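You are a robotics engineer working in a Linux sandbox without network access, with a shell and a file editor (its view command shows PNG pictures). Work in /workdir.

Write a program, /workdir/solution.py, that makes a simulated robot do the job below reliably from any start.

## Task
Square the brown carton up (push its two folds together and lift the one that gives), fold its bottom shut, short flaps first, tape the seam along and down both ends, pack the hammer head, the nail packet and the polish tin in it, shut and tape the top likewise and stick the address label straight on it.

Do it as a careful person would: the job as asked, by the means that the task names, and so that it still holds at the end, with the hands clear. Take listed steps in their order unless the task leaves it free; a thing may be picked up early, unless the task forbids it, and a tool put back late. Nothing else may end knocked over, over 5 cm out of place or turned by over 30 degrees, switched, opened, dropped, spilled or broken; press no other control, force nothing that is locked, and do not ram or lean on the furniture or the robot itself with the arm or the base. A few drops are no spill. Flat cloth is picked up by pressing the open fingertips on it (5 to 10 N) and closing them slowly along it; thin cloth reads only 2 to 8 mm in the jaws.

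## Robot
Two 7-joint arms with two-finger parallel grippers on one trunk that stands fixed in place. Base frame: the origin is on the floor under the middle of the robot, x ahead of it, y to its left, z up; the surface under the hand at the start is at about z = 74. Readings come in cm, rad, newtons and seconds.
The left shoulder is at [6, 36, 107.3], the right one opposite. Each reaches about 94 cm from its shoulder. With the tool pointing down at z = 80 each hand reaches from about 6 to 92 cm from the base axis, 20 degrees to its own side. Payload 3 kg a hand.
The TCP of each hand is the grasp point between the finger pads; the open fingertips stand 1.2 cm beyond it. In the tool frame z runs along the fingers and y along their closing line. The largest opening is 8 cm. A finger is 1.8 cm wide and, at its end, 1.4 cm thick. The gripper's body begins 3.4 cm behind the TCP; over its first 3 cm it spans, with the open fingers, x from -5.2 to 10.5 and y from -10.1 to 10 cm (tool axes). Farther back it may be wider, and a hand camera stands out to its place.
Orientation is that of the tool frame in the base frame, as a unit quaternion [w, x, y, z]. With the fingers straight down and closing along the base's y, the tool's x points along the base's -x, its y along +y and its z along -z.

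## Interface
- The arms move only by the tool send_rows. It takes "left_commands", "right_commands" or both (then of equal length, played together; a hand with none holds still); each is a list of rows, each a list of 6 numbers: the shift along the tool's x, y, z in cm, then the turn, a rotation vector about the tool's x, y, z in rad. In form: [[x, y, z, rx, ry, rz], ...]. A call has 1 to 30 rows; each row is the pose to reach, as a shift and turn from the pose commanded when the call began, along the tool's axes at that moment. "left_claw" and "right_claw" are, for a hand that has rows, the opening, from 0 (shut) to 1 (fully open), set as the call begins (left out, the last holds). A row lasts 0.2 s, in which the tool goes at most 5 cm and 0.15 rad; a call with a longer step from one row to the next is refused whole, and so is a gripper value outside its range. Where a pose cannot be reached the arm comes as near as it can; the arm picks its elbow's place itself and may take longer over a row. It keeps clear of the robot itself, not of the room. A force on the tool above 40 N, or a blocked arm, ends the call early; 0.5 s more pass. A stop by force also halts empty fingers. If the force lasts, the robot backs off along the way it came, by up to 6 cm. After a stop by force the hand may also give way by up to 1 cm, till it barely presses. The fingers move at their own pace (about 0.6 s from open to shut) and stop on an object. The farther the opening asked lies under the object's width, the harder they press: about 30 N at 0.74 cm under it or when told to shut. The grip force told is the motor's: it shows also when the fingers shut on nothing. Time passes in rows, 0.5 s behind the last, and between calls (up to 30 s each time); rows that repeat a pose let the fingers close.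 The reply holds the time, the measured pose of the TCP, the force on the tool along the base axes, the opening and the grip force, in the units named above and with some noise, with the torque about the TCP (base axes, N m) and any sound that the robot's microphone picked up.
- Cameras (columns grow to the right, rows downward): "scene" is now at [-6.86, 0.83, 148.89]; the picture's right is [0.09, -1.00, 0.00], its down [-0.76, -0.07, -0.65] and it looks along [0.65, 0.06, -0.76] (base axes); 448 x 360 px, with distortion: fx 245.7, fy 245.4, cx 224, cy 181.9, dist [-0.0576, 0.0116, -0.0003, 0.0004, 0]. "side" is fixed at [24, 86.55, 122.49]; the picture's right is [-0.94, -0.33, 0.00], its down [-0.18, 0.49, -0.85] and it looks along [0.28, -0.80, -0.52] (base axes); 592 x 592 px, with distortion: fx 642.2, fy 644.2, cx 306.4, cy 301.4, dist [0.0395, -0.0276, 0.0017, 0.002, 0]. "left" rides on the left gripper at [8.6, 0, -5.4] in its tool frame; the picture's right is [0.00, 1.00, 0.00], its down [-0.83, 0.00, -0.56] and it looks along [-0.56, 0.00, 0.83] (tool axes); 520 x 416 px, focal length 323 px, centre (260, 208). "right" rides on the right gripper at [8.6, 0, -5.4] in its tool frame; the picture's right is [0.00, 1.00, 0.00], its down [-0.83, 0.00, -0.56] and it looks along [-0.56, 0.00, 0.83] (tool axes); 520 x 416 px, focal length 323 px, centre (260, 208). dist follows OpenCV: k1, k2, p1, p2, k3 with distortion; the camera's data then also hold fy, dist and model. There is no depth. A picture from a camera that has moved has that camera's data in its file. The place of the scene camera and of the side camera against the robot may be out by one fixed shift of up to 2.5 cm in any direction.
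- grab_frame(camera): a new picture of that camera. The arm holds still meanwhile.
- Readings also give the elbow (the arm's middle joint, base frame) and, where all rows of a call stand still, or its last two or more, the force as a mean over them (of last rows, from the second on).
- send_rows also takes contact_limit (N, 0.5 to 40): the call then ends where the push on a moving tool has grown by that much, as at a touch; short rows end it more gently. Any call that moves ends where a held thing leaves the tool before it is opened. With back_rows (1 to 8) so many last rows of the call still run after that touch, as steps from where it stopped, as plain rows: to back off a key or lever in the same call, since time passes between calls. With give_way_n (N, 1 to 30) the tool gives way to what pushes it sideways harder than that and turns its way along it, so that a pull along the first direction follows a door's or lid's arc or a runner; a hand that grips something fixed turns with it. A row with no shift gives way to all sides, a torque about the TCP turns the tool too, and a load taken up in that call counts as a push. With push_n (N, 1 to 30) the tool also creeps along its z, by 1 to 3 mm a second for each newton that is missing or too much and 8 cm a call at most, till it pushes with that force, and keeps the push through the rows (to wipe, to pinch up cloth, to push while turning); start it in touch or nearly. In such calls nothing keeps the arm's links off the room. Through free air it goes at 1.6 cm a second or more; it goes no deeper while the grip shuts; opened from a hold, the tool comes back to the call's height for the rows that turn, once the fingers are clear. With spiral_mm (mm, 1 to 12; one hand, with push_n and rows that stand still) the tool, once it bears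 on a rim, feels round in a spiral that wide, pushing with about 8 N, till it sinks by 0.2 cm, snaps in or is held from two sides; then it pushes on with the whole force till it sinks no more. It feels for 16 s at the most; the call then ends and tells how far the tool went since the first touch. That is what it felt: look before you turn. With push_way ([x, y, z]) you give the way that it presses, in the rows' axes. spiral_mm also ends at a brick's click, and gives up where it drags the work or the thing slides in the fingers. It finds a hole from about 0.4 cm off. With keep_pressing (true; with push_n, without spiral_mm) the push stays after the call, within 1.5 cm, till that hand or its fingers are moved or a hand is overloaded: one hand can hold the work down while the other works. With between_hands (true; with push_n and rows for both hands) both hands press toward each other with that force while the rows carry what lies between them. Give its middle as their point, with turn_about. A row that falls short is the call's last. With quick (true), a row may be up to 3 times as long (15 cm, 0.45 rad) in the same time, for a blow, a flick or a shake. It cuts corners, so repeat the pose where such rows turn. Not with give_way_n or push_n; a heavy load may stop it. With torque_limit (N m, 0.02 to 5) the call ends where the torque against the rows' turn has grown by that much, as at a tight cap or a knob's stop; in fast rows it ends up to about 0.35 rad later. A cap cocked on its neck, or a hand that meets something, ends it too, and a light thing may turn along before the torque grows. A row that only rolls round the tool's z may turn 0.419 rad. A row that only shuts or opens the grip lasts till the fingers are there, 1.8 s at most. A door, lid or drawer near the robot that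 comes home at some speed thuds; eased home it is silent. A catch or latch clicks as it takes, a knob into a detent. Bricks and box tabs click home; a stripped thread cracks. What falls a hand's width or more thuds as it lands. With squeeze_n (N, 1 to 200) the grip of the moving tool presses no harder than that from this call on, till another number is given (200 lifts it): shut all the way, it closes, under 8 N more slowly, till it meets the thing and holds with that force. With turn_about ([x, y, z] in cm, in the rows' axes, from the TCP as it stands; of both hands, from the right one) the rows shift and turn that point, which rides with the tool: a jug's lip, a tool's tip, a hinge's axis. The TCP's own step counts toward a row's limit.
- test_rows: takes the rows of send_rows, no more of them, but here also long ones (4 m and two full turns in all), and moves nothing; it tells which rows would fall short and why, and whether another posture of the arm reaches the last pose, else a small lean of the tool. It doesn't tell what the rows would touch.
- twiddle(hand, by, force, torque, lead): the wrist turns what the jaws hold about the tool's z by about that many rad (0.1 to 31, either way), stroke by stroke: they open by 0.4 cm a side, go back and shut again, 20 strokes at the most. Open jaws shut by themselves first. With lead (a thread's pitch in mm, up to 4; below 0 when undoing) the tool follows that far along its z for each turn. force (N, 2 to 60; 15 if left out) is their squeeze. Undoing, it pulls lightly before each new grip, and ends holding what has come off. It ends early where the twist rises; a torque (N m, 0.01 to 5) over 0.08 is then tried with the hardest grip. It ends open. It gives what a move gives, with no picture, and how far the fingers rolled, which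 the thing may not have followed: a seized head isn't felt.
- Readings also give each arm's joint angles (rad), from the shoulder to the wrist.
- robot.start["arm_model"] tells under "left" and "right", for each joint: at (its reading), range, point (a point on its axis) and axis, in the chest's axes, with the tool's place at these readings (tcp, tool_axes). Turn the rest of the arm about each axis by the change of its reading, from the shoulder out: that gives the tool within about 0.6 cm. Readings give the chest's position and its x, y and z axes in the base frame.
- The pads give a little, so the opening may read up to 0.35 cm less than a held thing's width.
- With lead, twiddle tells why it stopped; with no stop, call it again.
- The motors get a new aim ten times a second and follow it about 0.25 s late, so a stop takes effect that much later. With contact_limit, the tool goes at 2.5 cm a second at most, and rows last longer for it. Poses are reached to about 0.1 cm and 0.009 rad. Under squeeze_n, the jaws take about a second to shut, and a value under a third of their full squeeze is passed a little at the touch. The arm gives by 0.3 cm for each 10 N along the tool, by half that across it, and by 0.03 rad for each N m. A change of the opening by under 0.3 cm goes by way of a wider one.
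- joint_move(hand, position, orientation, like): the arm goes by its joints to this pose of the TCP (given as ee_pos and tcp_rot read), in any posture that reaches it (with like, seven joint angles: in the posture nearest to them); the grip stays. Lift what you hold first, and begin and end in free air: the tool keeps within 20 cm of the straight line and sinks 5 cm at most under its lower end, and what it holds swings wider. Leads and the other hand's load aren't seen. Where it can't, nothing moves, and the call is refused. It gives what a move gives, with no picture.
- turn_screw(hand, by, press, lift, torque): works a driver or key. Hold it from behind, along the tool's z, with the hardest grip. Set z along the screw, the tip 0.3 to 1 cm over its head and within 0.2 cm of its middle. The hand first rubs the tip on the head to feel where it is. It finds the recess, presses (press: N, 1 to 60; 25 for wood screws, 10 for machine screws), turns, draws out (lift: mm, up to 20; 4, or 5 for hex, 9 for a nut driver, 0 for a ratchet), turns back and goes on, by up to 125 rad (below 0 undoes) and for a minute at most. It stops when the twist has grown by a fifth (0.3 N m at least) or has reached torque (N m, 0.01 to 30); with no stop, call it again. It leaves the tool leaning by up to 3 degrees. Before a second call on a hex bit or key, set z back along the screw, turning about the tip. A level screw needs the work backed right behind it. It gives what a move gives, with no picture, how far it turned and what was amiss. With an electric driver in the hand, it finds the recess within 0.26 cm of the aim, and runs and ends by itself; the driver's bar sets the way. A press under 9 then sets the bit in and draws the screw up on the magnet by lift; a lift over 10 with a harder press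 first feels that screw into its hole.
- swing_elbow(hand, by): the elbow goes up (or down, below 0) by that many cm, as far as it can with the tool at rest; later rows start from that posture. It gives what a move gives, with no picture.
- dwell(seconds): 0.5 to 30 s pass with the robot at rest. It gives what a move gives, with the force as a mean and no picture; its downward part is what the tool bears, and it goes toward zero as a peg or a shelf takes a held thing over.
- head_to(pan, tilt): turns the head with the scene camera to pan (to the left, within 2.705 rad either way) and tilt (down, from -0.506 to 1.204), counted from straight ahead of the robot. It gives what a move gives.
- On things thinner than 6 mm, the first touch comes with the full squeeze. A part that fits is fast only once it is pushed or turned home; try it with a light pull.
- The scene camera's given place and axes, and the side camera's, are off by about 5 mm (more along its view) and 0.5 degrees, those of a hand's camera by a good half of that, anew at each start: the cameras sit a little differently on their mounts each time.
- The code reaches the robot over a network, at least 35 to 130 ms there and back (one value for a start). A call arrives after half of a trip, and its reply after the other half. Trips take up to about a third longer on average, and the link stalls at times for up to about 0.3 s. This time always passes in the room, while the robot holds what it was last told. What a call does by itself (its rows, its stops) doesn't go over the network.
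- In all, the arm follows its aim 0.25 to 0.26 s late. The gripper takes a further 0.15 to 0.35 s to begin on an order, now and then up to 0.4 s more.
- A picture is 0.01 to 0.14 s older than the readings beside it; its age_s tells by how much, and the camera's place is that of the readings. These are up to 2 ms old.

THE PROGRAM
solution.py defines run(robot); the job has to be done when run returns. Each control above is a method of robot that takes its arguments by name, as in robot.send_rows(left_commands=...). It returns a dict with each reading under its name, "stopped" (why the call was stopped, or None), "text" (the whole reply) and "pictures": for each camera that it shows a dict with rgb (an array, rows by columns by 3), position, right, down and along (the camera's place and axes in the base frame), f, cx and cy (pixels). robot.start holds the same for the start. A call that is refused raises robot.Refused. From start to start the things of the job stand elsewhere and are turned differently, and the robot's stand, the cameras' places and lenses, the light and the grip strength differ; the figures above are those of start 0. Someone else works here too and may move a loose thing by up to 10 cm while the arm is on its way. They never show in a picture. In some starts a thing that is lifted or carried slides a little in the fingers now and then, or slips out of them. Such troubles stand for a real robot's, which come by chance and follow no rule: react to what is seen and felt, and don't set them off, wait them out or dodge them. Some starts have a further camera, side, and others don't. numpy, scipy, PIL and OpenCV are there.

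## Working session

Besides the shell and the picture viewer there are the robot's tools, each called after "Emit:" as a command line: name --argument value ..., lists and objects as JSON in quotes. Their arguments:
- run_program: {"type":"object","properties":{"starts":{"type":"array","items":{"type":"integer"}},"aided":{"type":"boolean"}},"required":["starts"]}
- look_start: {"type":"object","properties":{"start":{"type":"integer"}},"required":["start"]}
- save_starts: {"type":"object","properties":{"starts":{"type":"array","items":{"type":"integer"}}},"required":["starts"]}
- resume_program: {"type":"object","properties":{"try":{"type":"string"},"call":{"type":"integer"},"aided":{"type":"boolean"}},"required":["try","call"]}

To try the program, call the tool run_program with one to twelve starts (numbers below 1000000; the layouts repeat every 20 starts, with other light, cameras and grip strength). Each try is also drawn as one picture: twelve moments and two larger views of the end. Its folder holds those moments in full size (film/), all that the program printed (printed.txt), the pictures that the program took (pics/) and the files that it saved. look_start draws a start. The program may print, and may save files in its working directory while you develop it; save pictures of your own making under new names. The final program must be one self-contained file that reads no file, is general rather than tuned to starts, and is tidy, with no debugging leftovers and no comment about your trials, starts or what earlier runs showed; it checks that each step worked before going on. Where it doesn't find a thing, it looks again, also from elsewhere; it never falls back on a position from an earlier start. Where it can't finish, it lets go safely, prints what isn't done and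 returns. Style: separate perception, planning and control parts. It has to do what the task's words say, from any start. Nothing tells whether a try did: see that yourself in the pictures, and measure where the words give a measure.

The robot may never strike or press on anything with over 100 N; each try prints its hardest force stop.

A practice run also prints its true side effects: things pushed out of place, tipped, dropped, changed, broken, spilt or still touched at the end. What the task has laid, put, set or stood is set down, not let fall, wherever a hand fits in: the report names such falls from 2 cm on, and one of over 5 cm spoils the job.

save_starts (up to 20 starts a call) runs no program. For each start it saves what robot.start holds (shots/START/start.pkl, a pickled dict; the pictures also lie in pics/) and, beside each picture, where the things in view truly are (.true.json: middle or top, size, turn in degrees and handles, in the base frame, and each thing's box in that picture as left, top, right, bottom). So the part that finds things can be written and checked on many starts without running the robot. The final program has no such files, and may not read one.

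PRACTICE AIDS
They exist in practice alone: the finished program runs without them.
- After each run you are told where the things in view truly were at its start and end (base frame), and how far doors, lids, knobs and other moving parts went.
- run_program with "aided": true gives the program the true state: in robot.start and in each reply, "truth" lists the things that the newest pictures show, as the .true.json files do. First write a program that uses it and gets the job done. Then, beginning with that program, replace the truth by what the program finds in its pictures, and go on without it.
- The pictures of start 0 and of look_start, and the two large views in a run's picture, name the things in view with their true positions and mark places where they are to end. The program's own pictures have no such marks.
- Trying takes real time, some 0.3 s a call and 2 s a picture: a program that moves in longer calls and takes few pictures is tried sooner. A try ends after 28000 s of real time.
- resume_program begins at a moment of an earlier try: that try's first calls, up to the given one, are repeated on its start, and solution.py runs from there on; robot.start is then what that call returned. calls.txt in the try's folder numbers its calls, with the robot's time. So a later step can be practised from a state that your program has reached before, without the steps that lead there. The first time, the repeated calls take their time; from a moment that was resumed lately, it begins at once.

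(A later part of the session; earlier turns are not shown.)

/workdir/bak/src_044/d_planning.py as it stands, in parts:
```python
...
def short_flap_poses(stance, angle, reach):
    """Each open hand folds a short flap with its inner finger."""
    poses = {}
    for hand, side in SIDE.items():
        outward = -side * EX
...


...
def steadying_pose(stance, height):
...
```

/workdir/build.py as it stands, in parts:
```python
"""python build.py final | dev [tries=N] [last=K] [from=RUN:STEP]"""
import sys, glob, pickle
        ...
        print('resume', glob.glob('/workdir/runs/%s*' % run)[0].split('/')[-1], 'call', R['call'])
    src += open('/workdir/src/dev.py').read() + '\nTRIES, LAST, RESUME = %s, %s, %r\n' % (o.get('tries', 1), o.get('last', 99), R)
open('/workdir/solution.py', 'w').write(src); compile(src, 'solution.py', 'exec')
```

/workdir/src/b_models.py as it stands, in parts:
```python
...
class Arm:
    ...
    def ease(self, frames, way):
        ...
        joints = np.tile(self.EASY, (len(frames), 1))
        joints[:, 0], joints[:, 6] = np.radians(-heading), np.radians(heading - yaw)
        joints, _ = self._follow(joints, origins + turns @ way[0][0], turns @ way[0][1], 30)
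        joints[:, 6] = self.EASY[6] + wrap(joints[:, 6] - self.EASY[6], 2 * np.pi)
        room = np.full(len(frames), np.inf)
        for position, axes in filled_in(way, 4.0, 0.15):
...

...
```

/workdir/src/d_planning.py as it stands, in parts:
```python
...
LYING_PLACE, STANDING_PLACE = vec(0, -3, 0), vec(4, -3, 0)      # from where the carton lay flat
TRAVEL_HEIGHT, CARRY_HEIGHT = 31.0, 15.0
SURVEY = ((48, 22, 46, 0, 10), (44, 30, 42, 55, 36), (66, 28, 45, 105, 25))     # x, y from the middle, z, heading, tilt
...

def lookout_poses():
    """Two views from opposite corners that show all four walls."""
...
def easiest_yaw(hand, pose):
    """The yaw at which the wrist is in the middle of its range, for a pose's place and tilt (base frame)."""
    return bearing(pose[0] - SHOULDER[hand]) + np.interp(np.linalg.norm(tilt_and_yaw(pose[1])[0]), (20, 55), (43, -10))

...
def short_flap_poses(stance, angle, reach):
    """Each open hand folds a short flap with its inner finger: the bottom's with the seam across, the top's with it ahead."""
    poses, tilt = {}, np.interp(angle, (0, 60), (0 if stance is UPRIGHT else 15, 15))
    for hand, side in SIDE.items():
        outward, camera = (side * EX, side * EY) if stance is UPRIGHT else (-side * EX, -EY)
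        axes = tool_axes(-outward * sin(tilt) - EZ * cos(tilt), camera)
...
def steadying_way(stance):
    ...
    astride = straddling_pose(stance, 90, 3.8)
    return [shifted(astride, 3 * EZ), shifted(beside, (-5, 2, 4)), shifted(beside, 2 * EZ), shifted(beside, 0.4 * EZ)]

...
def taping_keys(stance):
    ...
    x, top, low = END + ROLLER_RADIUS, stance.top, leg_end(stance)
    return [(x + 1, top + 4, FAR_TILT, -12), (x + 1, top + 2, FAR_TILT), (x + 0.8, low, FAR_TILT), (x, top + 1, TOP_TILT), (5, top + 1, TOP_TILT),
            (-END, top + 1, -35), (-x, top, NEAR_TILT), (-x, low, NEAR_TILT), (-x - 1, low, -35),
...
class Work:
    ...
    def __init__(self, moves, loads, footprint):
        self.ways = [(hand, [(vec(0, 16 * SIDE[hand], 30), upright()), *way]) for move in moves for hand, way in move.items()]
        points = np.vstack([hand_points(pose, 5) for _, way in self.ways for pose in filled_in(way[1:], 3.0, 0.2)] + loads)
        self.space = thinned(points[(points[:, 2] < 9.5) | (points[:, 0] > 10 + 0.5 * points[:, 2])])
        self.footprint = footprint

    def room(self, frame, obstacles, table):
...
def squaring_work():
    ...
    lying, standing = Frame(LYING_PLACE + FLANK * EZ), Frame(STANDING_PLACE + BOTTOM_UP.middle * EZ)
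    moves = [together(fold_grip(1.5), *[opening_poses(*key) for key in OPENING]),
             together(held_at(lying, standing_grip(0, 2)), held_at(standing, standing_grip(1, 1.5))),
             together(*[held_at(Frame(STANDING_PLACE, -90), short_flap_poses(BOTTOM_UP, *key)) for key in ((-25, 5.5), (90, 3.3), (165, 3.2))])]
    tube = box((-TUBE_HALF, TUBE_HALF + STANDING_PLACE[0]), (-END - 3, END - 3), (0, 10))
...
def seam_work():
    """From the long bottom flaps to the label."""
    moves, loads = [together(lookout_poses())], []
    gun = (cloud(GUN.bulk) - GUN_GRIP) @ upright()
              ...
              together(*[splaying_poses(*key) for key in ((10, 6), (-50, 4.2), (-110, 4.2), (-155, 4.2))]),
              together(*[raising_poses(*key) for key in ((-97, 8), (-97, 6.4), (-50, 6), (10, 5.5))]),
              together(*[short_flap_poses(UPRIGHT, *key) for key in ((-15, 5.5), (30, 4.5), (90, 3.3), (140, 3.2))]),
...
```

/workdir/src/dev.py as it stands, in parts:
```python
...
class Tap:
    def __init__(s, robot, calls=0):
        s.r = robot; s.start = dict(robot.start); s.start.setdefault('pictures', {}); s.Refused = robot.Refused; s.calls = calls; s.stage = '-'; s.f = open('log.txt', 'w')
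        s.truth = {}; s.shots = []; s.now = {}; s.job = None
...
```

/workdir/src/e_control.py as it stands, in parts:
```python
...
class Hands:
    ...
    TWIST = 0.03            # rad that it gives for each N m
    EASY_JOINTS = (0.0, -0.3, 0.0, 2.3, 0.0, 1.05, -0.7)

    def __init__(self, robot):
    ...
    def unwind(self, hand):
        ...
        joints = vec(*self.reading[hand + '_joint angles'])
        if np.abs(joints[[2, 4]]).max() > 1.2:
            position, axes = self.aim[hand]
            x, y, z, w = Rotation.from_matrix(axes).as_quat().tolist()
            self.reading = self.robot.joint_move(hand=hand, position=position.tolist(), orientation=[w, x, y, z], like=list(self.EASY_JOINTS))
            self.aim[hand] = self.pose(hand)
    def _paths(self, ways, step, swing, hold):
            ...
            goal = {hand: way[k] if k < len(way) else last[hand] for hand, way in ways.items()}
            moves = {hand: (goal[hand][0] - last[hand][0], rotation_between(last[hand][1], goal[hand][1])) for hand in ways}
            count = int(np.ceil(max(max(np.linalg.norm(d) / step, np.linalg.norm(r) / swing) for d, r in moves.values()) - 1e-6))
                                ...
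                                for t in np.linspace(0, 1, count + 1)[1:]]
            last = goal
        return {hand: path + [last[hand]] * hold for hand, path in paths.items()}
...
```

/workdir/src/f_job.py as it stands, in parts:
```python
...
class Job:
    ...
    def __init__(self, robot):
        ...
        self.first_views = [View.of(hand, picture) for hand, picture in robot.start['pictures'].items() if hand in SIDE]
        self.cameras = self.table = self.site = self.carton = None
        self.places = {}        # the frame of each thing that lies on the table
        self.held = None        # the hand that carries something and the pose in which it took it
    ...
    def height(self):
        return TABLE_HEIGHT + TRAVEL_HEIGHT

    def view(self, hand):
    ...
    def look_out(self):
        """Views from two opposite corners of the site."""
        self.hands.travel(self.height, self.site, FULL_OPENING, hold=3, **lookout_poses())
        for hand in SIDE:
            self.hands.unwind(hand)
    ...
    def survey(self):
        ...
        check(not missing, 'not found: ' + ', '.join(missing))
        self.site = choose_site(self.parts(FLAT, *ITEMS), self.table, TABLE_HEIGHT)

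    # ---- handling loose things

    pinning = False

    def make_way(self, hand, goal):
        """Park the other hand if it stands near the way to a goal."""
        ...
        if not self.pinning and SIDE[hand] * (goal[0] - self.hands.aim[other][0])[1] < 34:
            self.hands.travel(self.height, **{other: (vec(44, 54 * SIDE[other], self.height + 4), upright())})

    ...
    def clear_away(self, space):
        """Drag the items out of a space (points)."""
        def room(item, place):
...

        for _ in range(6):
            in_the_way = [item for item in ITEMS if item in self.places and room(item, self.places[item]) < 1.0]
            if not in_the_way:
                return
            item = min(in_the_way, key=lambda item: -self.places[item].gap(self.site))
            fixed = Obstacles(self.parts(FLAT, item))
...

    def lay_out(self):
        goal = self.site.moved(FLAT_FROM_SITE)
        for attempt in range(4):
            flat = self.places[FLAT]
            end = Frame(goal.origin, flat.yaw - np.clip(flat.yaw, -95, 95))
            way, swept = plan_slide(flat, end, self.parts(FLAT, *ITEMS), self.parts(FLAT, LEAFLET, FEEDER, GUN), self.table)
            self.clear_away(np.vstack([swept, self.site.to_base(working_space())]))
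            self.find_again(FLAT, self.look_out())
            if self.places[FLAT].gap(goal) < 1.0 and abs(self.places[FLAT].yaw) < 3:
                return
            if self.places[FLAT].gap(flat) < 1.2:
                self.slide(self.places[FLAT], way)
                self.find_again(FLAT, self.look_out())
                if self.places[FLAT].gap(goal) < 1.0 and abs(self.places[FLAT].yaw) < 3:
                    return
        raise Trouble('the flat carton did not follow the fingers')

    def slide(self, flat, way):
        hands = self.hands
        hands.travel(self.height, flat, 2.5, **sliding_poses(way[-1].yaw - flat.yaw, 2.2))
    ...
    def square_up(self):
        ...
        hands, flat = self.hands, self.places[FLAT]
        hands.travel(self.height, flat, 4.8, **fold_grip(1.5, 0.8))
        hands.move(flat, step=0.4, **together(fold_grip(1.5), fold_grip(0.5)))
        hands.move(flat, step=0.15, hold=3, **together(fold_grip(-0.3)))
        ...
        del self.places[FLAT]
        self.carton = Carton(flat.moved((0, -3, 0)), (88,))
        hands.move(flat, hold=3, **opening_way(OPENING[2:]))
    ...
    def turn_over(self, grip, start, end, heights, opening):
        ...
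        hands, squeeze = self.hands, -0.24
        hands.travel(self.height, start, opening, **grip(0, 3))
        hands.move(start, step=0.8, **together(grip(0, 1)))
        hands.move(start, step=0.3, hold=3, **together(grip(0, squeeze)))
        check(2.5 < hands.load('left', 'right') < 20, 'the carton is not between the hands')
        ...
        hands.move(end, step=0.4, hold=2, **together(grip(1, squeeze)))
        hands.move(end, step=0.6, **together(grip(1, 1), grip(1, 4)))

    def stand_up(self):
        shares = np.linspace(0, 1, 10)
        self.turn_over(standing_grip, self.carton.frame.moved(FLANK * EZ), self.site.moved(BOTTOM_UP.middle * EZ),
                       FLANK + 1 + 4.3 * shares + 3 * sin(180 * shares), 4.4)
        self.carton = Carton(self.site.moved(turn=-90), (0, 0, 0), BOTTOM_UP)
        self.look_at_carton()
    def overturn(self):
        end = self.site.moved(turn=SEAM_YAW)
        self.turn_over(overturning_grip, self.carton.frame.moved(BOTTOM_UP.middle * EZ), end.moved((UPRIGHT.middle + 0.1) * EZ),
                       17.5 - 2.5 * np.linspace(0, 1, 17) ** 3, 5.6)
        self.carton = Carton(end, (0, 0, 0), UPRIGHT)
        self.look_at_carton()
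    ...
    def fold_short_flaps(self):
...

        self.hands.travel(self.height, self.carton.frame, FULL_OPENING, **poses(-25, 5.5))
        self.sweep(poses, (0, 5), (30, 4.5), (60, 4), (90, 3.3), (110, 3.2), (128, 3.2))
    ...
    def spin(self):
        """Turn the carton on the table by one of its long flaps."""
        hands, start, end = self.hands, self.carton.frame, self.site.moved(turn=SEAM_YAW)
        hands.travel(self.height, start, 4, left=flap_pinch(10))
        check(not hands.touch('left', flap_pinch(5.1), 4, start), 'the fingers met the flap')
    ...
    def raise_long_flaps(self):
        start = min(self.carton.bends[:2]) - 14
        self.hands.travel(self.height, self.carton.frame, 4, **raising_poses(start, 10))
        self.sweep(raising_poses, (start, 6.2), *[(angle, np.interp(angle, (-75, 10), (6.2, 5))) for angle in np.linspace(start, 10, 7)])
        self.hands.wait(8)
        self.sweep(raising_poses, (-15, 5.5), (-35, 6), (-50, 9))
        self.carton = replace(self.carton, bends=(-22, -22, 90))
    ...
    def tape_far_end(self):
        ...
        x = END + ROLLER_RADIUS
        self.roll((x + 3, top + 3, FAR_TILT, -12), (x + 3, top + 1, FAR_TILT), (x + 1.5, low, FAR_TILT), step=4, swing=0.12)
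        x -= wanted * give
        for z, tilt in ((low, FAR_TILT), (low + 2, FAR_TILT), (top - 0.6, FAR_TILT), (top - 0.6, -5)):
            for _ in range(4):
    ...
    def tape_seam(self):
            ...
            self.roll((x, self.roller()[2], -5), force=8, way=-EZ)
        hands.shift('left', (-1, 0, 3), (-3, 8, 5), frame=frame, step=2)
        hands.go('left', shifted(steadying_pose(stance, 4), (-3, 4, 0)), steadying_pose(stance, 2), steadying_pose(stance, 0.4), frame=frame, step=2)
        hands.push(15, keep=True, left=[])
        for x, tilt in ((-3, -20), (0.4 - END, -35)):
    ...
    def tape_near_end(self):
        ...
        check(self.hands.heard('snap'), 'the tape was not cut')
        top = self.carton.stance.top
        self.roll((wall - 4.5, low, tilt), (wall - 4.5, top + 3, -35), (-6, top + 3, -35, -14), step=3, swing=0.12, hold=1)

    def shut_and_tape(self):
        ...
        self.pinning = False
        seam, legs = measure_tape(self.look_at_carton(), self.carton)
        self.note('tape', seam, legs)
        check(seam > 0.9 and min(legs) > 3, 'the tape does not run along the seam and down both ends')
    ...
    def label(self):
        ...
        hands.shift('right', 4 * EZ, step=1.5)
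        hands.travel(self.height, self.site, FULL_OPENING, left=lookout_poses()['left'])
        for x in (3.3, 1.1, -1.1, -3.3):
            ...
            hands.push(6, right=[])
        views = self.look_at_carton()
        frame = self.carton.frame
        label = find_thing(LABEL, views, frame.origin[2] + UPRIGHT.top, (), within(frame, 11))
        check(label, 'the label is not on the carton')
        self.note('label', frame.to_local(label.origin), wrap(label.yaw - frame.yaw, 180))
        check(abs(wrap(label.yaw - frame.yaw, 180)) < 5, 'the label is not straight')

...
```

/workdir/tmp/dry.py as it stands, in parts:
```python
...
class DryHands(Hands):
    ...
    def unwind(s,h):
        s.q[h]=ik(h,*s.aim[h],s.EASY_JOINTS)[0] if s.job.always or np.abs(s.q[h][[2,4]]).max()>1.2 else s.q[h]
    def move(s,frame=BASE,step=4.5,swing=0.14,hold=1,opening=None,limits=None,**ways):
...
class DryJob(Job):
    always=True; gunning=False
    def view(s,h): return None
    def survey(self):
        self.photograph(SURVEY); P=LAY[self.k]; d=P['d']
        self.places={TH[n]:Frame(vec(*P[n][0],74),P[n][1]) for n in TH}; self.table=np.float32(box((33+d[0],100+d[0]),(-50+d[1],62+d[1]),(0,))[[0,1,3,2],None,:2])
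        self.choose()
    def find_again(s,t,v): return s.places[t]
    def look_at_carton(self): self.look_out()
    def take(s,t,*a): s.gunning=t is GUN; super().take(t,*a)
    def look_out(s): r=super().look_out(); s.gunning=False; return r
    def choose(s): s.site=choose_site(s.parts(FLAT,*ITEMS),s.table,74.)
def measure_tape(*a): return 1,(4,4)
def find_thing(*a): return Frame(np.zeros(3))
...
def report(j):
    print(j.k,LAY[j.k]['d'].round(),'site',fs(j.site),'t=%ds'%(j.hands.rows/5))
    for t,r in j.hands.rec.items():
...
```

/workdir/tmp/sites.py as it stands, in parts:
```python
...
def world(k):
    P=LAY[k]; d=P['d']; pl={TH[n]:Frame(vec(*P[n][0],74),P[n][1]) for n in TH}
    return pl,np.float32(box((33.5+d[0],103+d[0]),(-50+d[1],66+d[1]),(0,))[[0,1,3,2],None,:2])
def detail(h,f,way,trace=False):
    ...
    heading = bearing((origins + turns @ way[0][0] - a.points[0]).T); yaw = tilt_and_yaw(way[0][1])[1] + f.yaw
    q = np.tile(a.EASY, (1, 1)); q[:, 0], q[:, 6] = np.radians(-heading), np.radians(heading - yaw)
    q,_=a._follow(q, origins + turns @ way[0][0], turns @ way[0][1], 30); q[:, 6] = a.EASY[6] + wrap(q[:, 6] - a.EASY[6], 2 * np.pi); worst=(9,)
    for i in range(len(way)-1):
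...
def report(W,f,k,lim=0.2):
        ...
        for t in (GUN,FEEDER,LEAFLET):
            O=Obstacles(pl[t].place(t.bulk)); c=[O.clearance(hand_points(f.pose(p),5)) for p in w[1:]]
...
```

```bash
cd /workdir && python - <<'E'
p='src/d_planning.py'; s=open(p).read()
s=s.replace("poses, tilt = {}, np.interp(angle, (0, 60), (0 if stance is UPRIGHT else 15, 15))\n","poses = {}\n")
s=s.replace("outward, camera = (side * EX, side * EY) if stance is UPRIGHT else (-side * EX, -EY)","outward, camera, tilt = (side * EX, side * EY, 5) if stance is UPRIGHT else (-side * EX, -EY, 15)")
s=s.replace("moves, loads = [together(lookout_poses())], []","moves, loads = [], []")
s=s.replace("together(fold_grip(1.5), *[opening","together(fold_grip(1.1), *[opening").replace("((-97, 8), (-97, 6.4)","((-97, 7.8), (-97, 6.4)")
open(p,'w').write(s)

p='src/e_control.py'; s=open(p).read()
s=s.replace('''    EASY_JOINTS = (0.0, -0.3, 0.0, 2.3, 0.0, 1.05, -0.7)
''','')
s=s.replace("like=list(self.EASY_JOINTS)","like=Arm.EASY.tolist()").replace("if np.abs(joints[[2, 4]]).max() > 1.2:","if np.abs(joints[[2, 4]]).max() > 0.8:")
a=s.index("            moves = {hand: (goal"); b=s.index("            last = goal")
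s=s[:a]+'''            count = max(steps_needed(last[hand], goal[hand], step, swing) for hand in ways)
            for hand in ways:
                paths[hand] += [between(last[hand], goal[hand], share) for share in np.linspace(0, 1, count + 1)[1:]]
'''+s[b:]
open(p,'w').write(s)

p='src/f_job.py'; s=open(p).read()
s=s.replace('''        self.cameras = self.table = self.site = self.carton = None
''','''        self.arms = {hand: Arm(robot.start['arm_model'][hand], vec(*robot.start['chest position'])) for hand in SIDE}
        self.cameras = self.table = self.site = self.carton = None
        self.pinning = False    # whether the left hand is holding the flaps down
''').replace('''    pinning = False

''','')
s=s.replace('''        self.hands.travel(self.height, self.site, FULL_OPENING, hold=3, **lookout_poses())
''','''        self.hands.travel(self.height, lookout_frame(self.site), FULL_OPENING, hold=3, **lookout_poses())
''').replace("hands.travel(self.height, self.site, FULL_OPENING, left=lookout_poses()['left'])","hands.travel(self.height, lookout_frame(self.site), FULL_OPENING, left=lookout_poses()['left'])")
s=s.replace('''        self.site = choose_site(self.parts(FLAT, *ITEMS), self.table, TABLE_HEIGHT)
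''','''
    def choose_site(self, work, yaws):
        """The best frame for some work: clear of what must stay put and, if that can be, of the items and near the carton."""
        near = self.carton.frame if self.carton else self.places[FLAT]
        items = [Obstacles(place.place(item.parts)) for item, place in self.places.items() if item in ITEMS]

        def cost(frame):
            return 0.005 * frame.gap(near) + 0.1 * sum(item.clearance(frame.to_base(work.low_space)) < 1 for item in items)

        self.site = work.best_frame(self.arms, Obstacles(self.parts(FLAT, *ITEMS)), self.table, yaws, cost)
''')
a=s.index("    def lay_out(self):"); b=s.index("    def slide(self")
s=s[:a]+'''    def lay_out(self):
        work = squaring_work()
        self.choose_site(work, (-15, -10, -5, 0))
        for _ in range(5):
            flat = self.places[FLAT]
            turn = wrap(self.site.yaw - flat.yaw)
            in_place = flat.gap(self.site) < 0.9 and abs(turn) < 3
            goal = flat if in_place else Frame(self.site.origin, flat.yaw + np.clip(turn, -100, 100))
            way, swept = plan_slide(flat, goal, self.parts(FLAT, *ITEMS), self.parts(FLAT, LEAFLET, FEEDER, GUN), self.table)
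            self.clear_away(np.vstack([swept, self.site.to_base(work.low_space)]))
            if self.find_again(FLAT, self.look_out()).gap(flat) > 1.2:
                continue
            if in_place:
                return
            self.slide(self.places[FLAT], way)
            self.find_again(FLAT, self.look_out())
        raise Trouble('the flat carton did not follow the fingers')

'''+s[b:]
s=s.replace("**fold_grip(1.5, 0.8))","**fold_grip(1.1, 0.8))").replace("together(fold_grip(1.5), fold_grip(0.5))","together(fold_grip(1.1), fold_grip(0.5))")
s=s.replace("flat.moved((0, -3, 0)), (88,)","flat.moved(LYING_PLACE), (88,)")
s=s.replace("hands.travel(self.height, start, opening, **grip(0, 3))\n        hands.move(start, step=0.8, **together(grip(0, 1)))\n","hands.travel(self.height, start, opening, **grip(0, 1.8))\n")
s=s.replace("hands.move(end, step=0.6, **together(grip(1, 1), grip(1, 4)))","hands.move(end, step=0.6, **together(grip(1, 1.0), held_at(Frame(5 * EZ), grip(1, 2.5))))")
s=s.replace('''        self.turn_over(standing_grip, self.carton.frame.moved(FLANK * EZ), self.site.moved(BOTTOM_UP.middle * EZ),''','''        end = self.site.moved(STANDING_PLACE)
        self.turn_over(standing_grip, self.carton.frame.moved(FLANK * EZ), end.moved(BOTTOM_UP.middle * EZ),''').replace("Carton(self.site.moved(turn=-90), (0, 0, 0), BOTTOM_UP)","Carton(end.moved(turn=-90), (0, 0, 0), BOTTOM_UP)")
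s=s.replace('''        end = self.site.moved(turn=SEAM_YAW)
        self.turn_over(overturning_grip, self.carton.frame.moved(BOTTOM_UP.middle * EZ), end.moved((UPRIGHT.middle + 0.1) * EZ),
                       17.5 - 2.5 * np.linspace(0, 1, 17) ** 3, 5.6)
        self.carton = Carton(end, (0, 0, 0), UPRIGHT)''','''        self.turn_over(overturning_grip, self.carton.frame.moved(BOTTOM_UP.middle * EZ), self.site.moved((UPRIGHT.middle + 0.1) * EZ),
                       17.5 - 2.5 * np.linspace(0, 1, 21) ** 3, 5.6)
        self.carton = Carton(self.site, (0, 0, 0), UPRIGHT)''')
s=s.replace("**poses(-25, 5.5))","**poses(-15, 5.5))")
s=s.replace('''        hands, start, end = self.hands, self.carton.frame, self.site.moved(turn=SEAM_YAW)
        hands.travel(self.height, start, 4, left=flap_pinch(10))''','''        work = seam_work()
        self.choose_site(work, (-5, 0, 5, 10))
        hands, start, end = self.hands, self.carton.frame, self.site
        swept = [start.toward(end, share).to_base(cloud([box((-END, END), (-FLANK, FLANK), (1,))])) for share in np.linspace(0, 1, 9)]
        if self.clear_away(np.vstack([*swept, end.to_base(work.low_space)])):
            self.look_at_carton()
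            start = self.carton.frame
        hands.travel(self.height, start, 4, left=flap_pinch(10))''')
s=s.replace('''        """Drag the items out of a space (points)."""''','''        """Drag the items out of a space (points); returns how many drags that took."""''').replace('''        for _ in range(6):
            in_the_way''','''        for drags in range(6):
            in_the_way''').replace('''            if not in_the_way:
                return
''','''            if not in_the_way:
                return drags
''')
s=s.replace('''        start = min(self.carton.bends[:2]) - 14
        self.hands.travel(self.height, self.carton.frame, 4, **raising_poses(start, 10))
        self.sweep(raising_poses, (start, 6.2), *[(angle, np.interp(angle, (-75, 10), (6.2, 5))) for angle in np.linspace(start, 10, 7)])''','''        start = min(self.carton.bends[:2]) - 5
        self.hands.travel(self.height, self.carton.frame, 4, **raising_poses(start, 8))
        self.sweep(raising_poses, *[(angle, np.interp(angle, (-75, -40), (6.4, 5.5))) for angle in np.linspace(start, 10, 9)])''').replace("(-15, 5.5), (-35, 6), (-50, 9))","(-15, 5.5), (-35, 5.5), (-45, 8.5))")
s=s.replace('''        self.roll((x + 3, top + 3, FAR_TILT, -12), (x + 3, top + 1, FAR_TILT), (x + 1.5, low, FAR_TILT), step=4, swing=0.12)
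''','''        self.roll(*taping_keys(self.carton.stance)[:3], step=4, swing=0.12)
''').replace("(top - 0.6, FAR_TILT), (top - 0.6, -5)):","(top - 0.6, TOP_TILT)):").replace(", -5)",", TOP_TILT)")
s=s.replace('''        hands.shift('left', (-1, 0, 3), (-3, 8, 5), frame=frame, step=2)
        hands.go('left', shifted(steadying_pose(stance, 4), (-3, 4, 0)), steadying_pose(stance, 2), steadying_pose(stance, 0.4), frame=frame, step=2)
''','''        hands.go('left', *steadying_way(stance), frame=frame, step=2)
''')
s=s.replace('''        top = self.carton.stance.top
        self.roll((wall - 4.5, low, tilt), (wall - 4.5, top + 3, -35), (-6, top + 3, -35, -14), step=3, swing=0.12, hold=1)
''','''        self.roll(*taping_keys(self.carton.stance)[-3:], step=3, swing=0.12, hold=1)
''')
s=s.replace('''        seam, legs = measure_tape(self.look_at_carton(), self.carton)
''','''        views = self.look_at_carton()
        for end in (1, -1):
            self.hands.travel(self.height, self.carton.frame, hold=3, right=end_viewpoint(self.carton.stance, end))
            views.append(self.view('right'))
        seam, legs = measure_tape(views, self.carton)
''')
open(p,'w').write(s)

p='src/d_planning.py'; s=open(p).read()
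s=s.replace('''def lookout_poses():''','''def lookout_frame(site):
    return Frame(np.maximum(site.origin, (47, -np.inf, 0)))


def lookout_poses():''')
s=s.replace('''        self.footprint = footprint
''','''        self.low_space = self.space[self.space[:, 2] < 4.5]
        self.footprint = footprint
''').replace("((-25, 5.5), (90, 3.3), (165, 3.2))","((-15, 5.5), (90, 3.3), (165, 3.2))")
open(p,'w').write(s)

p='src/dev.py'; s=open(p).read()
s=s.replace("s.start.setdefault('pictures', {});","s.start.setdefault('pictures', {}); s.start.setdefault('arm_model', ARM_MODEL);")
open(p,'w').write(s)
p='build.py'; s=open(p).read()
s=s.replace("    src += open(","    src += '\\nARM_MODEL = %r\\n' % pickle.load(open('/workdir/shots/0/start.pkl', 'rb'))['arm_model']\n    src += open(")
open(p,'w').write(s)

p='tmp/dry.py'; s=open(p).read()
s=s.replace("s.EASY_JOINTS","Arm.EASY").replace("(33+d[0],100+d[0]),(-50+d[1],62+d[1])","(33.5+d[0],103+d[0]),(-50+d[1],66+d[1])").replace("        self.choose()\n","").replace("    def choose(s): s.site=choose_site(s.parts(FLAT,*ITEMS),s.table,74.)\n","    def choose_site(s,*a): super().choose_site(*a); s.sites=getattr(s,'sites','')+fs(s.site)\n    def drag(s,item,good): a=s.places[item]; super().drag(item,good); s.sites+=' drag %s %.0f '%(item.name,a.gap(s.places[item]))\n").replace("fs(j.site)","j.sites").replace("always=True","always=False").replace(">1.2 else",">0.8 else")
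open(p,'w').write(s)
E
python -c "
import pickle; S=pickle.load(open('/workdir/shots/0/start.pkl','rb')); print(list(S)); print(S['arm_model']['left'].keys(), type(S['arm_model']['left']['at']))"; grep -c "join" runs/043*/log.txt
(OMP_NUM_THREADS=1 python tmp/dry.py 0 12 > tmp/o1.txt 2>&1 &  OMP_NUM_THREADS=1 python tmp/dry.py 19 10 > tmp/o2.txt 2>&1; wait); cat tmp/o1.txt tmp/o2.txt
```

```text
['stopped', 'text', 'time_s', 'left_ee_pos', 'left_tcp_rot', 'left_ft_force', 'left_ft_torque', 'left_grip_width', 'left_grasp_force', 'left_joint angles', 'left_elbow', 'right_ee_pos', 'right_tcp_rot', 'right_ft_force', 'right_ft_torque', 'right_grip_width', 'right_grasp_force', 'right_joint angles', 'right_elbow', 'chest position', 'chest axes', 'head pan, tilt', 'pictures', 'arm_model']
dict_keys(['at', 'range', 'point', 'axis', 'slides', 'tcp', 'tool_axes']) <class 'list'>
3
  EXC shut and tape the bottom AttributeError("'NoneType' object has no attribute 'append'")
0 [0. 0.] site (43.0,15.0,-2.5) drag nail packet 11 (51.0,12.0,5.0) t=342s
    s2 L -0.06 j7+ square_up:13
    s6 hands -0.04  tape_seam:4
  EXC shut and tape the bottom AttributeError("'NoneType' object has no attribute 'append'")
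12 [-10.  -5.] site (35.0,4.0,-5.0)(46.0,5.0,-2.5) t=324s
    s2 R 0.04 j4+ square_up:16 | fixed 0.66 l square_up:3 | links 0.30 l square_up:16
    s3 L -0.05 j4+ turn_over:3 | R -0.06 j4+ turn_over:3 | fixed 0.50 r turn_over:11
    s6 R 0.07 j4+ tape_near_end:3 | hands -0.04  tape_seam:4
  EXC shut and tape the bottom AttributeError("'NoneType' object has no attribute 'append'")
19 [-10. -10.] site (43.0,4.0,-2.5) drag nail packet 7 (45.0,9.0,2.5) t=342s
    s2 L -0.41 j7+ square_up:13 | fixed 0.92 l square_up:3 | links -0.79 l square_up:16
    s3 L -0.00 j2- turn_over:4
    s6 R 0.10 j4+ tape_near_end:3 | hands -0.04  tape_seam:4
  EXC shut and tape the bottom AttributeError("'NoneType' object has no attribute 'append'")
10 [15. -5.] site (59.0,11.0,-2.5) drag hammer head 13 (63.0,8.0,2.5) t=345s
    s6 hands -0.04  tape_seam:4
```

```bash
cd /workdir && grep -n "join" runs/043*/log.txt runs/042*/log.txt | cut -c1-200; cat > tmp/t13.py <<'E'
exec(open('/workdir/tmp/sites.py').read())
for f in (Frame(vec(41,14,74),0),Frame(vec(43,15,74),-2.5),Frame(vec(43,4,74),-2.5),Frame(vec(43,4,74),-10),Frame(vec(55,8,74),0)):
    print(fs(f)); detail('left',f,W1.ways[0][1],True)
f=Frame(vec(43,4,74),-2.5); detail('left',f,W1.ways[2][1],True); detail('right',f,W1.ways[3][1],True)
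E
python tmp/t13.py; sed -n 1,12p runs/043*/log.txt | cut -c1-220
```

```text
runs/043_start0/log.txt:15:40 s2 join   L[-3.3 15.5 32.8] F[-0.1 -0.6 -0.1] T0.05 w7.98 R[12.4 -15.9 32.8] F[0.2 0.4 -0.5] T0.06 w8.01  
runs/043_start0/log.txt:93:106 s6 send p  L[-0.1 5.7 17.8] F[-3.7 -0.7 15.9] T0.06 w6.41 R[-5.2 0.1 35.5] F[0.2 0.2 4.8] T0.30 w2.22 LIM[0.4 -0.1 0.5 2.4 2.9 0.8 -0.1]  ['right hand out of reach, appr
runs/043_start0/log.txt:94:107 s6 send p  L[-0.1 5.7 17.8] F[-4.5 -0.5 16. ] T0.08 w6.41 R[-5.2 0.1 35.5] F[-0.4 -0.2 4.4] T0.15 w2.22 LIM[0.2 -0.1 0.7 2.4 2.9 0.8 -0.1]  ['right hand out of reach, ap
runs/042_start0/log.txt:56:41 s2 join   L[-3.3 15.5 32.6] F[-0. -0.5 -0.2] T0.04 w7.94 R[12.4 -15.9 32.5] F[-0.8 -0.2 -0.1] T0.05 w8.00  
10916 7153 0.34563612937927246
(41.0,14.0,0.0)
    0 [-0.1   0.34  0.21  2.8   0.34 -0.    1.34] 0.24
    1 [-0.04  0.34  0.21  2.8   0.35 -0.    1.38] 0.24
    2 [-0.05  0.34  0.21  2.8   0.35 -0.    1.37] 0.24
    3 [-0.06  0.34  0.21  2.8   0.34 -0.    1.37] 0.24
    4 [0.17 0.36 0.18 2.76 0.39 0.01 1.52] 0.28
    5 [-0.72  0.61  0.89  2.76  0.39 -0.07  1.24] 0.27
    6 [-1.13  0.93  0.99  2.74  0.25  0.04  1.03] 0.30
    7 [-1.18  0.97  0.99  2.73  0.24  0.08  1.  ] 0.31
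    8 [-1.42  1.03  1.14  2.77  0.24  0.26  0.99] 0.27
    9 [-1.53  1.18  1.24  2.79  0.29  0.35  0.99] 0.24
(43.0,15.0,-2.5)
    0 [-0.07  0.36  0.14  2.72  0.31  0.06  1.29] 0.32
    1 [-0.02  0.36  0.14  2.72  0.32  0.06  1.33] 0.32
    2 [-0.02  0.36  0.14  2.72  0.32  0.06  1.32] 0.32
    3 [-0.03  0.36  0.14  2.72  0.31  0.06  1.32] 0.32
    4 [0.16 0.37 0.13 2.7  0.34 0.06 1.47] 0.34
    5 [-0.67  0.58  0.84  2.68  0.5   0.04  1.1 ] 0.35
    6 [-1.06  0.86  0.98  2.65  0.44  0.17  0.87] 0.39
    7 [-1.11  0.9   0.98  2.64  0.43  0.21  0.84] 0.40
    8 [-1.33  0.92  1.14  2.67  0.46  0.4   0.83] 0.37
    9 [-1.44  1.04  1.26  2.68  0.52  0.51  0.83] 0.35
(43.0,4.0,-2.5)
    0 [0.2  0.39 0.14 2.67 0.22 0.07 1.64] 0.36
    1 [0.25 0.39 0.13 2.66 0.22 0.07 1.68] 0.38
    2 [0.25 0.39 0.13 2.66 0.22 0.07 1.67] 0.38
    3 [0.24 0.39 0.13 2.66 0.22 0.07 1.66] 0.37
    4 [0.43 0.42 0.09 2.59 0.23 0.11 1.82] 0.26
    5 [-0.37  0.65  0.79  2.6   0.36 -0.06  1.46] 0.44
    6 [-0.82  1.02  0.98  2.61  0.2  -0.07  1.24] 0.43
    7 [-0.87  1.07  0.99  2.61  0.17 -0.04  1.2 ] 0.43
    8 [-1.09  1.18  1.13  2.66  0.15  0.08  1.18] 0.38
    9 [-1.19  1.35  1.23  2.68  0.16  0.13  1.16] 0.36
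(43.0,4.0,-10.0)
    0 [0.25 0.41 0.09 2.59 0.26 0.13 1.46] 0.45
    1 [0.29 0.42 0.08 2.58 0.26 0.13 1.5 ] 0.45
    2 [0.29 0.42 0.08 2.58 0.26 0.13 1.5 ] 0.45
    3 [0.28 0.42 0.08 2.59 0.26 0.13 1.49] 0.45
    4 [0.46 0.44 0.06 2.54 0.27 0.15 1.65] 0.43
    5 [-0.29  0.61  0.74  2.53  0.54  0.07  1.2 ] 0.51
    6 [-0.72  0.91  0.97  2.51  0.52  0.13  0.93] 0.52
    7 [-0.77  0.95  0.98  2.51  0.51  0.16  0.9 ] 0.53
    8 [-0.98  1.    1.13  2.55  0.53  0.31  0.87] 0.49
    9 [-1.08  1.13  1.26  2.56  0.58  0.39  0.85] 0.48
(55.0,8.0,0.0)
    0 [ 0.21  0.51 -0.01  2.35  0.28  0.27  1.5 ] 0.57
    1 [ 0.24  0.52 -0.01  2.34  0.28  0.27  1.54] 0.54
    2 [ 0.24  0.52 -0.01  2.35  0.28  0.27  1.54] 0.54
    3 [ 0.23  0.52 -0.01  2.35  0.28  0.27  1.53] 0.55
    4 [ 0.37  0.54 -0.02  2.29  0.27  0.29  1.67] 0.41
    5 [-0.17  0.63  0.51  2.28  0.62  0.23  1.2 ] 0.76
    6 [-0.59  0.84  0.81  2.25  0.79  0.3   0.83] 0.78
    7 [-0.64  0.87  0.84  2.25  0.79  0.33  0.79] 0.79
    8 [-0.82  0.87  0.98  2.28  0.86  0.48  0.73] 0.76
    9 [-0.94  0.93  1.12  2.29  0.94  0.59  0.68] 0.75
    0 [ 0.51  0.24 -0.26  2.75  2.12  1.14 -0.65] 0.29
    1 [ 0.4   0.5  -0.3   2.15  1.18  1.52  1.34] 0.74
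    0 [ 0.16  0.22  0.17  2.78  2.3   1.05 -0.74] 0.26
    1 [0.05 0.43 0.1  2.25 1.17 1.31 1.38] 0.69
== 2 square the carton up site (45.0,11.0,0.0)
27 s2 send   L[41.1 33.6 2.2] F[0.4 0.6 0.9] T0.04 w4.79 R[41.2 -5.4 2.4] F[-0.1 -0.7 0.6] T0.04 w4.79  
28 s2 send   L[41.1 32.5 1.4] F[-0.5 0.2 -0.4] T0.03 w4.79 R[41.2 -4.3 1.7] F[-0.1 0. -0.2] T0.02 w4.79  
29 s2 send   L[41.1 32.  1.4] F[0.9 8.3 -0.1] T0.16 w4.79 R[41.1 -3.8 1.6] F[0.5 -7.9 -0.3] T0.05 w4.79  
30 s2 send   L[41. 32.  1.4] F[0.5 7.7 -0.2] T0.12 w4.79 R[41.2 -3.8 2.8] F[-0.7 -7.4 -0.4] T0.10 w4.79  
31 s2 send   L[41.1 31.9 1.4] F[-0.1 17.8 0. ] T0.23 w4.79 R[41.2 -3.8 2.8] F[ 0.4 -18.5  0.8] T0.23 w4.79  
32 s2 send   L[41.1 32.1 1.3] F[-0.3 6.8 0.2] T0.11 w4.79 R[41.1 -2.9 6.6] F[0. -6.4 0.9] T0.06 w4.81  
33 s2 send   L[0. 11.4 1.6] F[0.1 1.3 -1.1] T0.05 w4.79 R[ 0. -15.9 13.6] F[-0.5 -2.9 1.5] T0.03 w4.81  
34 s2 send   L[0.  8.4 12.2] F[-0.2 1.7 -0.4] T0.03 w4.78 R[ 0. -10.4 13.5] F[-0.1 -1.8 1.9] T0.06 w4.81  
35 s2 send   L[-0.  7.6 13.4] F[0.4 4. -0.6] T0.02 w4.78 R[-0.1 -9.7 13.4] F[-0.1 -3.5 0.2] T0.06 w4.81  
36 s2 dwel   L[-0.  7.6 13.4] F[-0.4 4.  0.6] T0.04 w4.78 R[-0.1 -9.7 13.4] F[-0.7 -3.1 0.9] T0.05 w4.81  
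37 s2 send   L[0. 11.3 4.8] F[0.3 -0.2 -0.9] T0.01 w4.78 R[-0. -14.9 13.2] F[-0.5 -0.6 -0.1] T0.00 w4.81  
```

```bash
cd /workdir && cat > tmp/t14.py <<'E'
exec(open('/workdir/tmp/sites.py').read())
for h in SIDE:
    print(h); print(np.array(M[h]['at'])); print(np.c_[np.array(M[h]['point']),np.array(M[h]['axis']),np.array(M[h]['range'])])
    for p in ((45,36,80),(45,10,80),(45,-10,80),(45,-36,80),(60,10,80),(45,10,105)):
        for yaw in (0,60):
            q=np.array([M[h]['at']]); P,R,_=A[h]._chain(q)
            for a,b in filled_in([(P[0],R[0]),(vec(*p),upright(yaw))],3,.1): q,ok=A[h]._follow(q,a[None],b[None],8)
            print(p,yaw,q[0],ok,'bearing %.2f'%np.radians(bearing(vec(*p)-SHOULDER[h])))
E
python tmp/t14.py
```

```text
10916 7153 0.3907783031463623
left
[-0.1  -0.52  0.04  2.61  0.02  1.06 -0.08]
[[ 6.   36.    0.    0.    0.   -1.   -2.86  2.86]
 [ 6.   36.    0.   -0.1   0.99  0.   -1.73  1.73]
 [-9.72 34.39 27.36  0.5   0.05 -0.87 -2.86  2.86]
 [-2.59 34.8  31.49 -0.07  1.    0.02  0.1   3.04]
 [34.82 37.57 19.86 -0.87 -0.07  0.49 -2.86  2.86]
 [34.82 37.57 19.86 -0.08  1.    0.   -0.58  3.12]
 [43.6  38.26  9.16  0.    0.    1.   -3.65  2.08]]
(45, 36, 80) 0 [-0.08  0.2   0.07  2.74 -0.06  0.2   0.05] [ True] bearing 0.00
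(45, 36, 80) 60 [-0.2   0.2   0.16  2.74 -0.16  0.21  1.16] [ True] bearing 0.00
(45, 10, 80) 0 [ 0.22  0.35  0.31  2.48 -0.32  0.34  0.82] [ True] bearing -0.59
(45, 10, 80) 60 [ 0.15  0.36  0.37  2.47 -0.38  0.35  1.91] [ True] bearing -0.59
(45, -10, 80) 0 [ 0.47  0.63  0.39  1.99 -0.41  0.6   1.14] [ True] bearing -0.87
(45, -10, 80) 60 [ 0.46  0.64  0.4   1.99 -0.43  0.6   2.2 ] [ True] bearing -0.87
(45, -36, 80) 0 [ 1.    1.46  0.33  0.4  -0.34  1.29  1.13] [False] bearing -1.07
(45, -36, 80) 60 [ 1.    1.45  0.31  0.4  -0.32  1.29  2.17] [False] bearing -1.07
(60, 10, 80) 0 [ 0.22  0.59  0.23  2.01 -0.24  0.56  0.61] [ True] bearing -0.45
(60, 10, 80) 60 [ 0.22  0.59  0.23  2.01 -0.24  0.56  1.66] [ True] bearing -0.45
(45, 10, 105) 0 [ 0.11 -0.24  0.47  2.36  0.13  0.99  0.49] [ True] bearing -0.59
(45, 10, 105) 60 [-0.1  -0.27  0.66  2.36  0.2   1.    1.48] [ True] bearing -0.59
right
[ 0.51  0.23  0.09  1.94 -0.03  0.97  0.62]
[[  6.   -36.     0.     0.     0.     1.    -2.86   2.86]
 [  6.   -36.     0.    -0.49   0.87   0.    -1.73   1.73]
 [ 12.28 -32.45  30.76   0.2    0.11   0.97  -2.86   2.86]
 [ 18.88 -27.86  28.89  -0.57   0.82   0.02   0.1    3.04]
 [ 48.66  -6.95  14.1    0.67   0.48  -0.56  -2.86   2.86]
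 [ 48.66  -6.95  14.1   -0.58   0.82   0.    -0.58   3.12]
 [ 55.84  -1.86   3.41   0.     0.    -1.    -3.65   2.08]]
(45, 36, 80) 0 [ 1.06  1.49  0.1   0.31 -0.1   1.32  1.09] [False] bearing 1.07
(45, 36, 80) 60 [ 1.04  1.5   0.19  0.31 -0.19  1.32  0.05] [False] bearing 1.07
(45, 10, 80) 0 [ 0.74  0.59  0.12  2.   -0.13  0.56  0.95] [ True] bearing 0.87
(45, 10, 80) 60 [ 0.62  0.6   0.25  2.   -0.26  0.57 -0.01] [ True] bearing 0.87
(45, -10, 80) 0 [ 0.51  0.33  0.06  2.49 -0.07  0.32  0.64] [ True] bearing 0.59
(45, -10, 80) 60 [ 0.4   0.34  0.16  2.49 -0.17  0.33 -0.34] [ True] bearing 0.59
(45, -36, 80) 0 [ 0.13  0.2  -0.11  2.74  0.11  0.21 -0.08] [ True] bearing 0.00
(45, -36, 80) 60 [ 0.06  0.2  -0.05  2.74  0.05  0.2  -1.08] [ True] bearing 0.00
(60, 10, 80) 0 [ 0.64  0.85  0.09  1.51 -0.09  0.79  0.76] [ True] bearing 0.71
(60, 10, 80) 60 [ 0.52  0.86  0.22  1.5  -0.24  0.8  -0.21] [ True] bearing 0.71
(45, 10, 105) 0 [ 0.68  0.19  0.2   1.89 -0.04  1.07  0.9 ] [ True] bearing 0.87
(45, 10, 105) 60 [ 0.6   0.19  0.29  1.89 -0.06  1.07 -0.14] [ True] bearing 0.87
```

```bash
cd /workdir && python - <<'E'
p='src/b_models.py'; s=open(p).read()
s=s.replace("        joints[:, 0], joints[:, 6] = np.radians(-heading), np.radians(heading - yaw)\n","        joints[:, [0, 6]] = np.radians([heading, heading - yaw]).T * self.axes[0, 2]\n")
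s=s.replace("        joints[:, 6] = self.EASY[6] + wrap(joints[:, 6] - self.EASY[6], 2 * np.pi)\n","")
open(p,'w').write(s)
p='src/d_planning.py'; s=open(p).read()
s=s.replace("bearing(pose[0] - SHOULDER[hand]) + np.interp(","bearing(pose[0] - SHOULDER[hand]) - SIDE[hand] * np.interp(")
s=s.replace("[(vec(0, 16 * SIDE[hand], 30), upright()), *way]","[(vec(0, 16 * SIDE[hand], 30), upright()), shifted(way[0], 10 * EZ), *way]").replace("filled_in(way[1:], 3.0, 0.2)","filled_in(way[2:], 3.0, 0.2)")
s=s.replace("return [shifted(astride, 3 * EZ), shifted(beside, (-5, 2, 4)), shifted(beside, 2 * EZ), shifted(beside, 0.4 * EZ)]","return [shifted(astride, by) for by in ((0, 0, 2), (0, 6, 2))] + [shifted(beside, by) for by in ((-6, 2, 2.5), (0, 0, 1.5), (0, 0, 0.4))]")
s=s.replace("TRAVEL_HEIGHT, CARRY_HEIGHT = 31.0, 15.0","HEADROOM, CARRY_HEIGHT = 9.0, 15.0")
open(p,'w').write(s)
p='src/f_job.py'; s=open(p).read()
s=s.replace('''        return TABLE_HEIGHT + TRAVEL_HEIGHT
''','''        """The height at which the hands pass over the carton and the small things."""
        return max([TABLE_HEIGHT + FEEDER_TOP] + [part[:, 2].max() for part in (self.carton.bulk if self.carton else ())]) + HEADROOM
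''').replace("(vec(44, 54 * SIDE[other], self.height + 4), upright())","(vec(44, 54 * SIDE[other], TABLE_HEIGHT + 35), upright())")
open(p,'w').write(s)
p='tmp/sites.py'; s=open(p).read()
s=s.replace("q[:, 0], q[:, 6] = np.radians(-heading), np.radians(heading - yaw)","q[:, [0, 6]] = np.radians([heading, heading - yaw]).T * a.axes[0, 2]").replace("; q[:, 6] = a.EASY[6] + wrap(q[:, 6] - a.EASY[6], 2 * np.pi)","").replace("for p in w[1:]]","for p in w[2:]]")
open(p,'w').write(s)
p='tmp/dry.py'; s=open(p).read()
s=s.replace("def look_at_carton(self): self.look_out()","def look_at_carton(self): self.look_out(); return []")
open(p,'w').write(s)
E
(OMP_NUM_THREADS=1 python tmp/dry.py 0 12 > tmp/o1.txt 2>&1 &  OMP_NUM_THREADS=1 python tmp/dry.py 19 10 > tmp/o2.txt 2>&1; wait); cat tmp/o1.txt tmp/o2.txt
```

```text
0 [0. 0.] site (44.0,15.0,-5.0) drag nail packet 11 (50.0,12.0,2.5) t=748s
    s6 hands 0.95  tape_seam:4
    s13 hands 0.95  tape_seam:4
    s14 L -0.03 j3+ label:20 | fixed -0.10 l label:7 | links -1.11 l label:6
  EXC pack the hammer head TypeError('cannot unpack non-iterable NoneType object')
12 [-10.  -5.] site (44.0,4.0,-2.5)(46.0,3.0,-5.0) t=377s
    s2 L 0.05 j3+ look_out:2 | fixed -0.59 l square_up:4 | links -2.19 l square_up:16
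    s3 fixed 0.50 r turn_over:12 | links -0.17 l turn_over:3
    s6 R 0.05 j4+ tape_near_end:3 | hands 0.95  tape_seam:4
    s7 links -0.16 l turn_over:12
  EXC pack the polish tin TypeError('cannot unpack non-iterable NoneType object')
19 [-10. -10.] site (47.0,3.0,0.0)(45.0,8.0,2.5) t=432s
    s2 L -0.40 j7+ square_up:13 | fixed 0.98 r square_up:13 | links -1.68 l square_up:4
    s3 L -0.09 j2- turn_over:4
    s6 R 0.08 j4+ tape_near_end:3 | hands 0.95  tape_seam:4
    s7 links -0.26 l turn_over:11
    s9 L 0.06 j4+ take:1 | fixed 0.54 l take:2
10 [15. -5.] site (58.0,14.0,2.5) drag hammer head 13 (62.0,11.0,-2.5) t=736s
    s6 R -0.56 j4- shut_and_tape:15 | hands 0.95  tape_seam:4
    s12 hands 0.46  look_out:2
    s13 hands 0.95  tape_seam:4
    s14 fixed -0.10 l label:7 | links -1.11 l label:6
```

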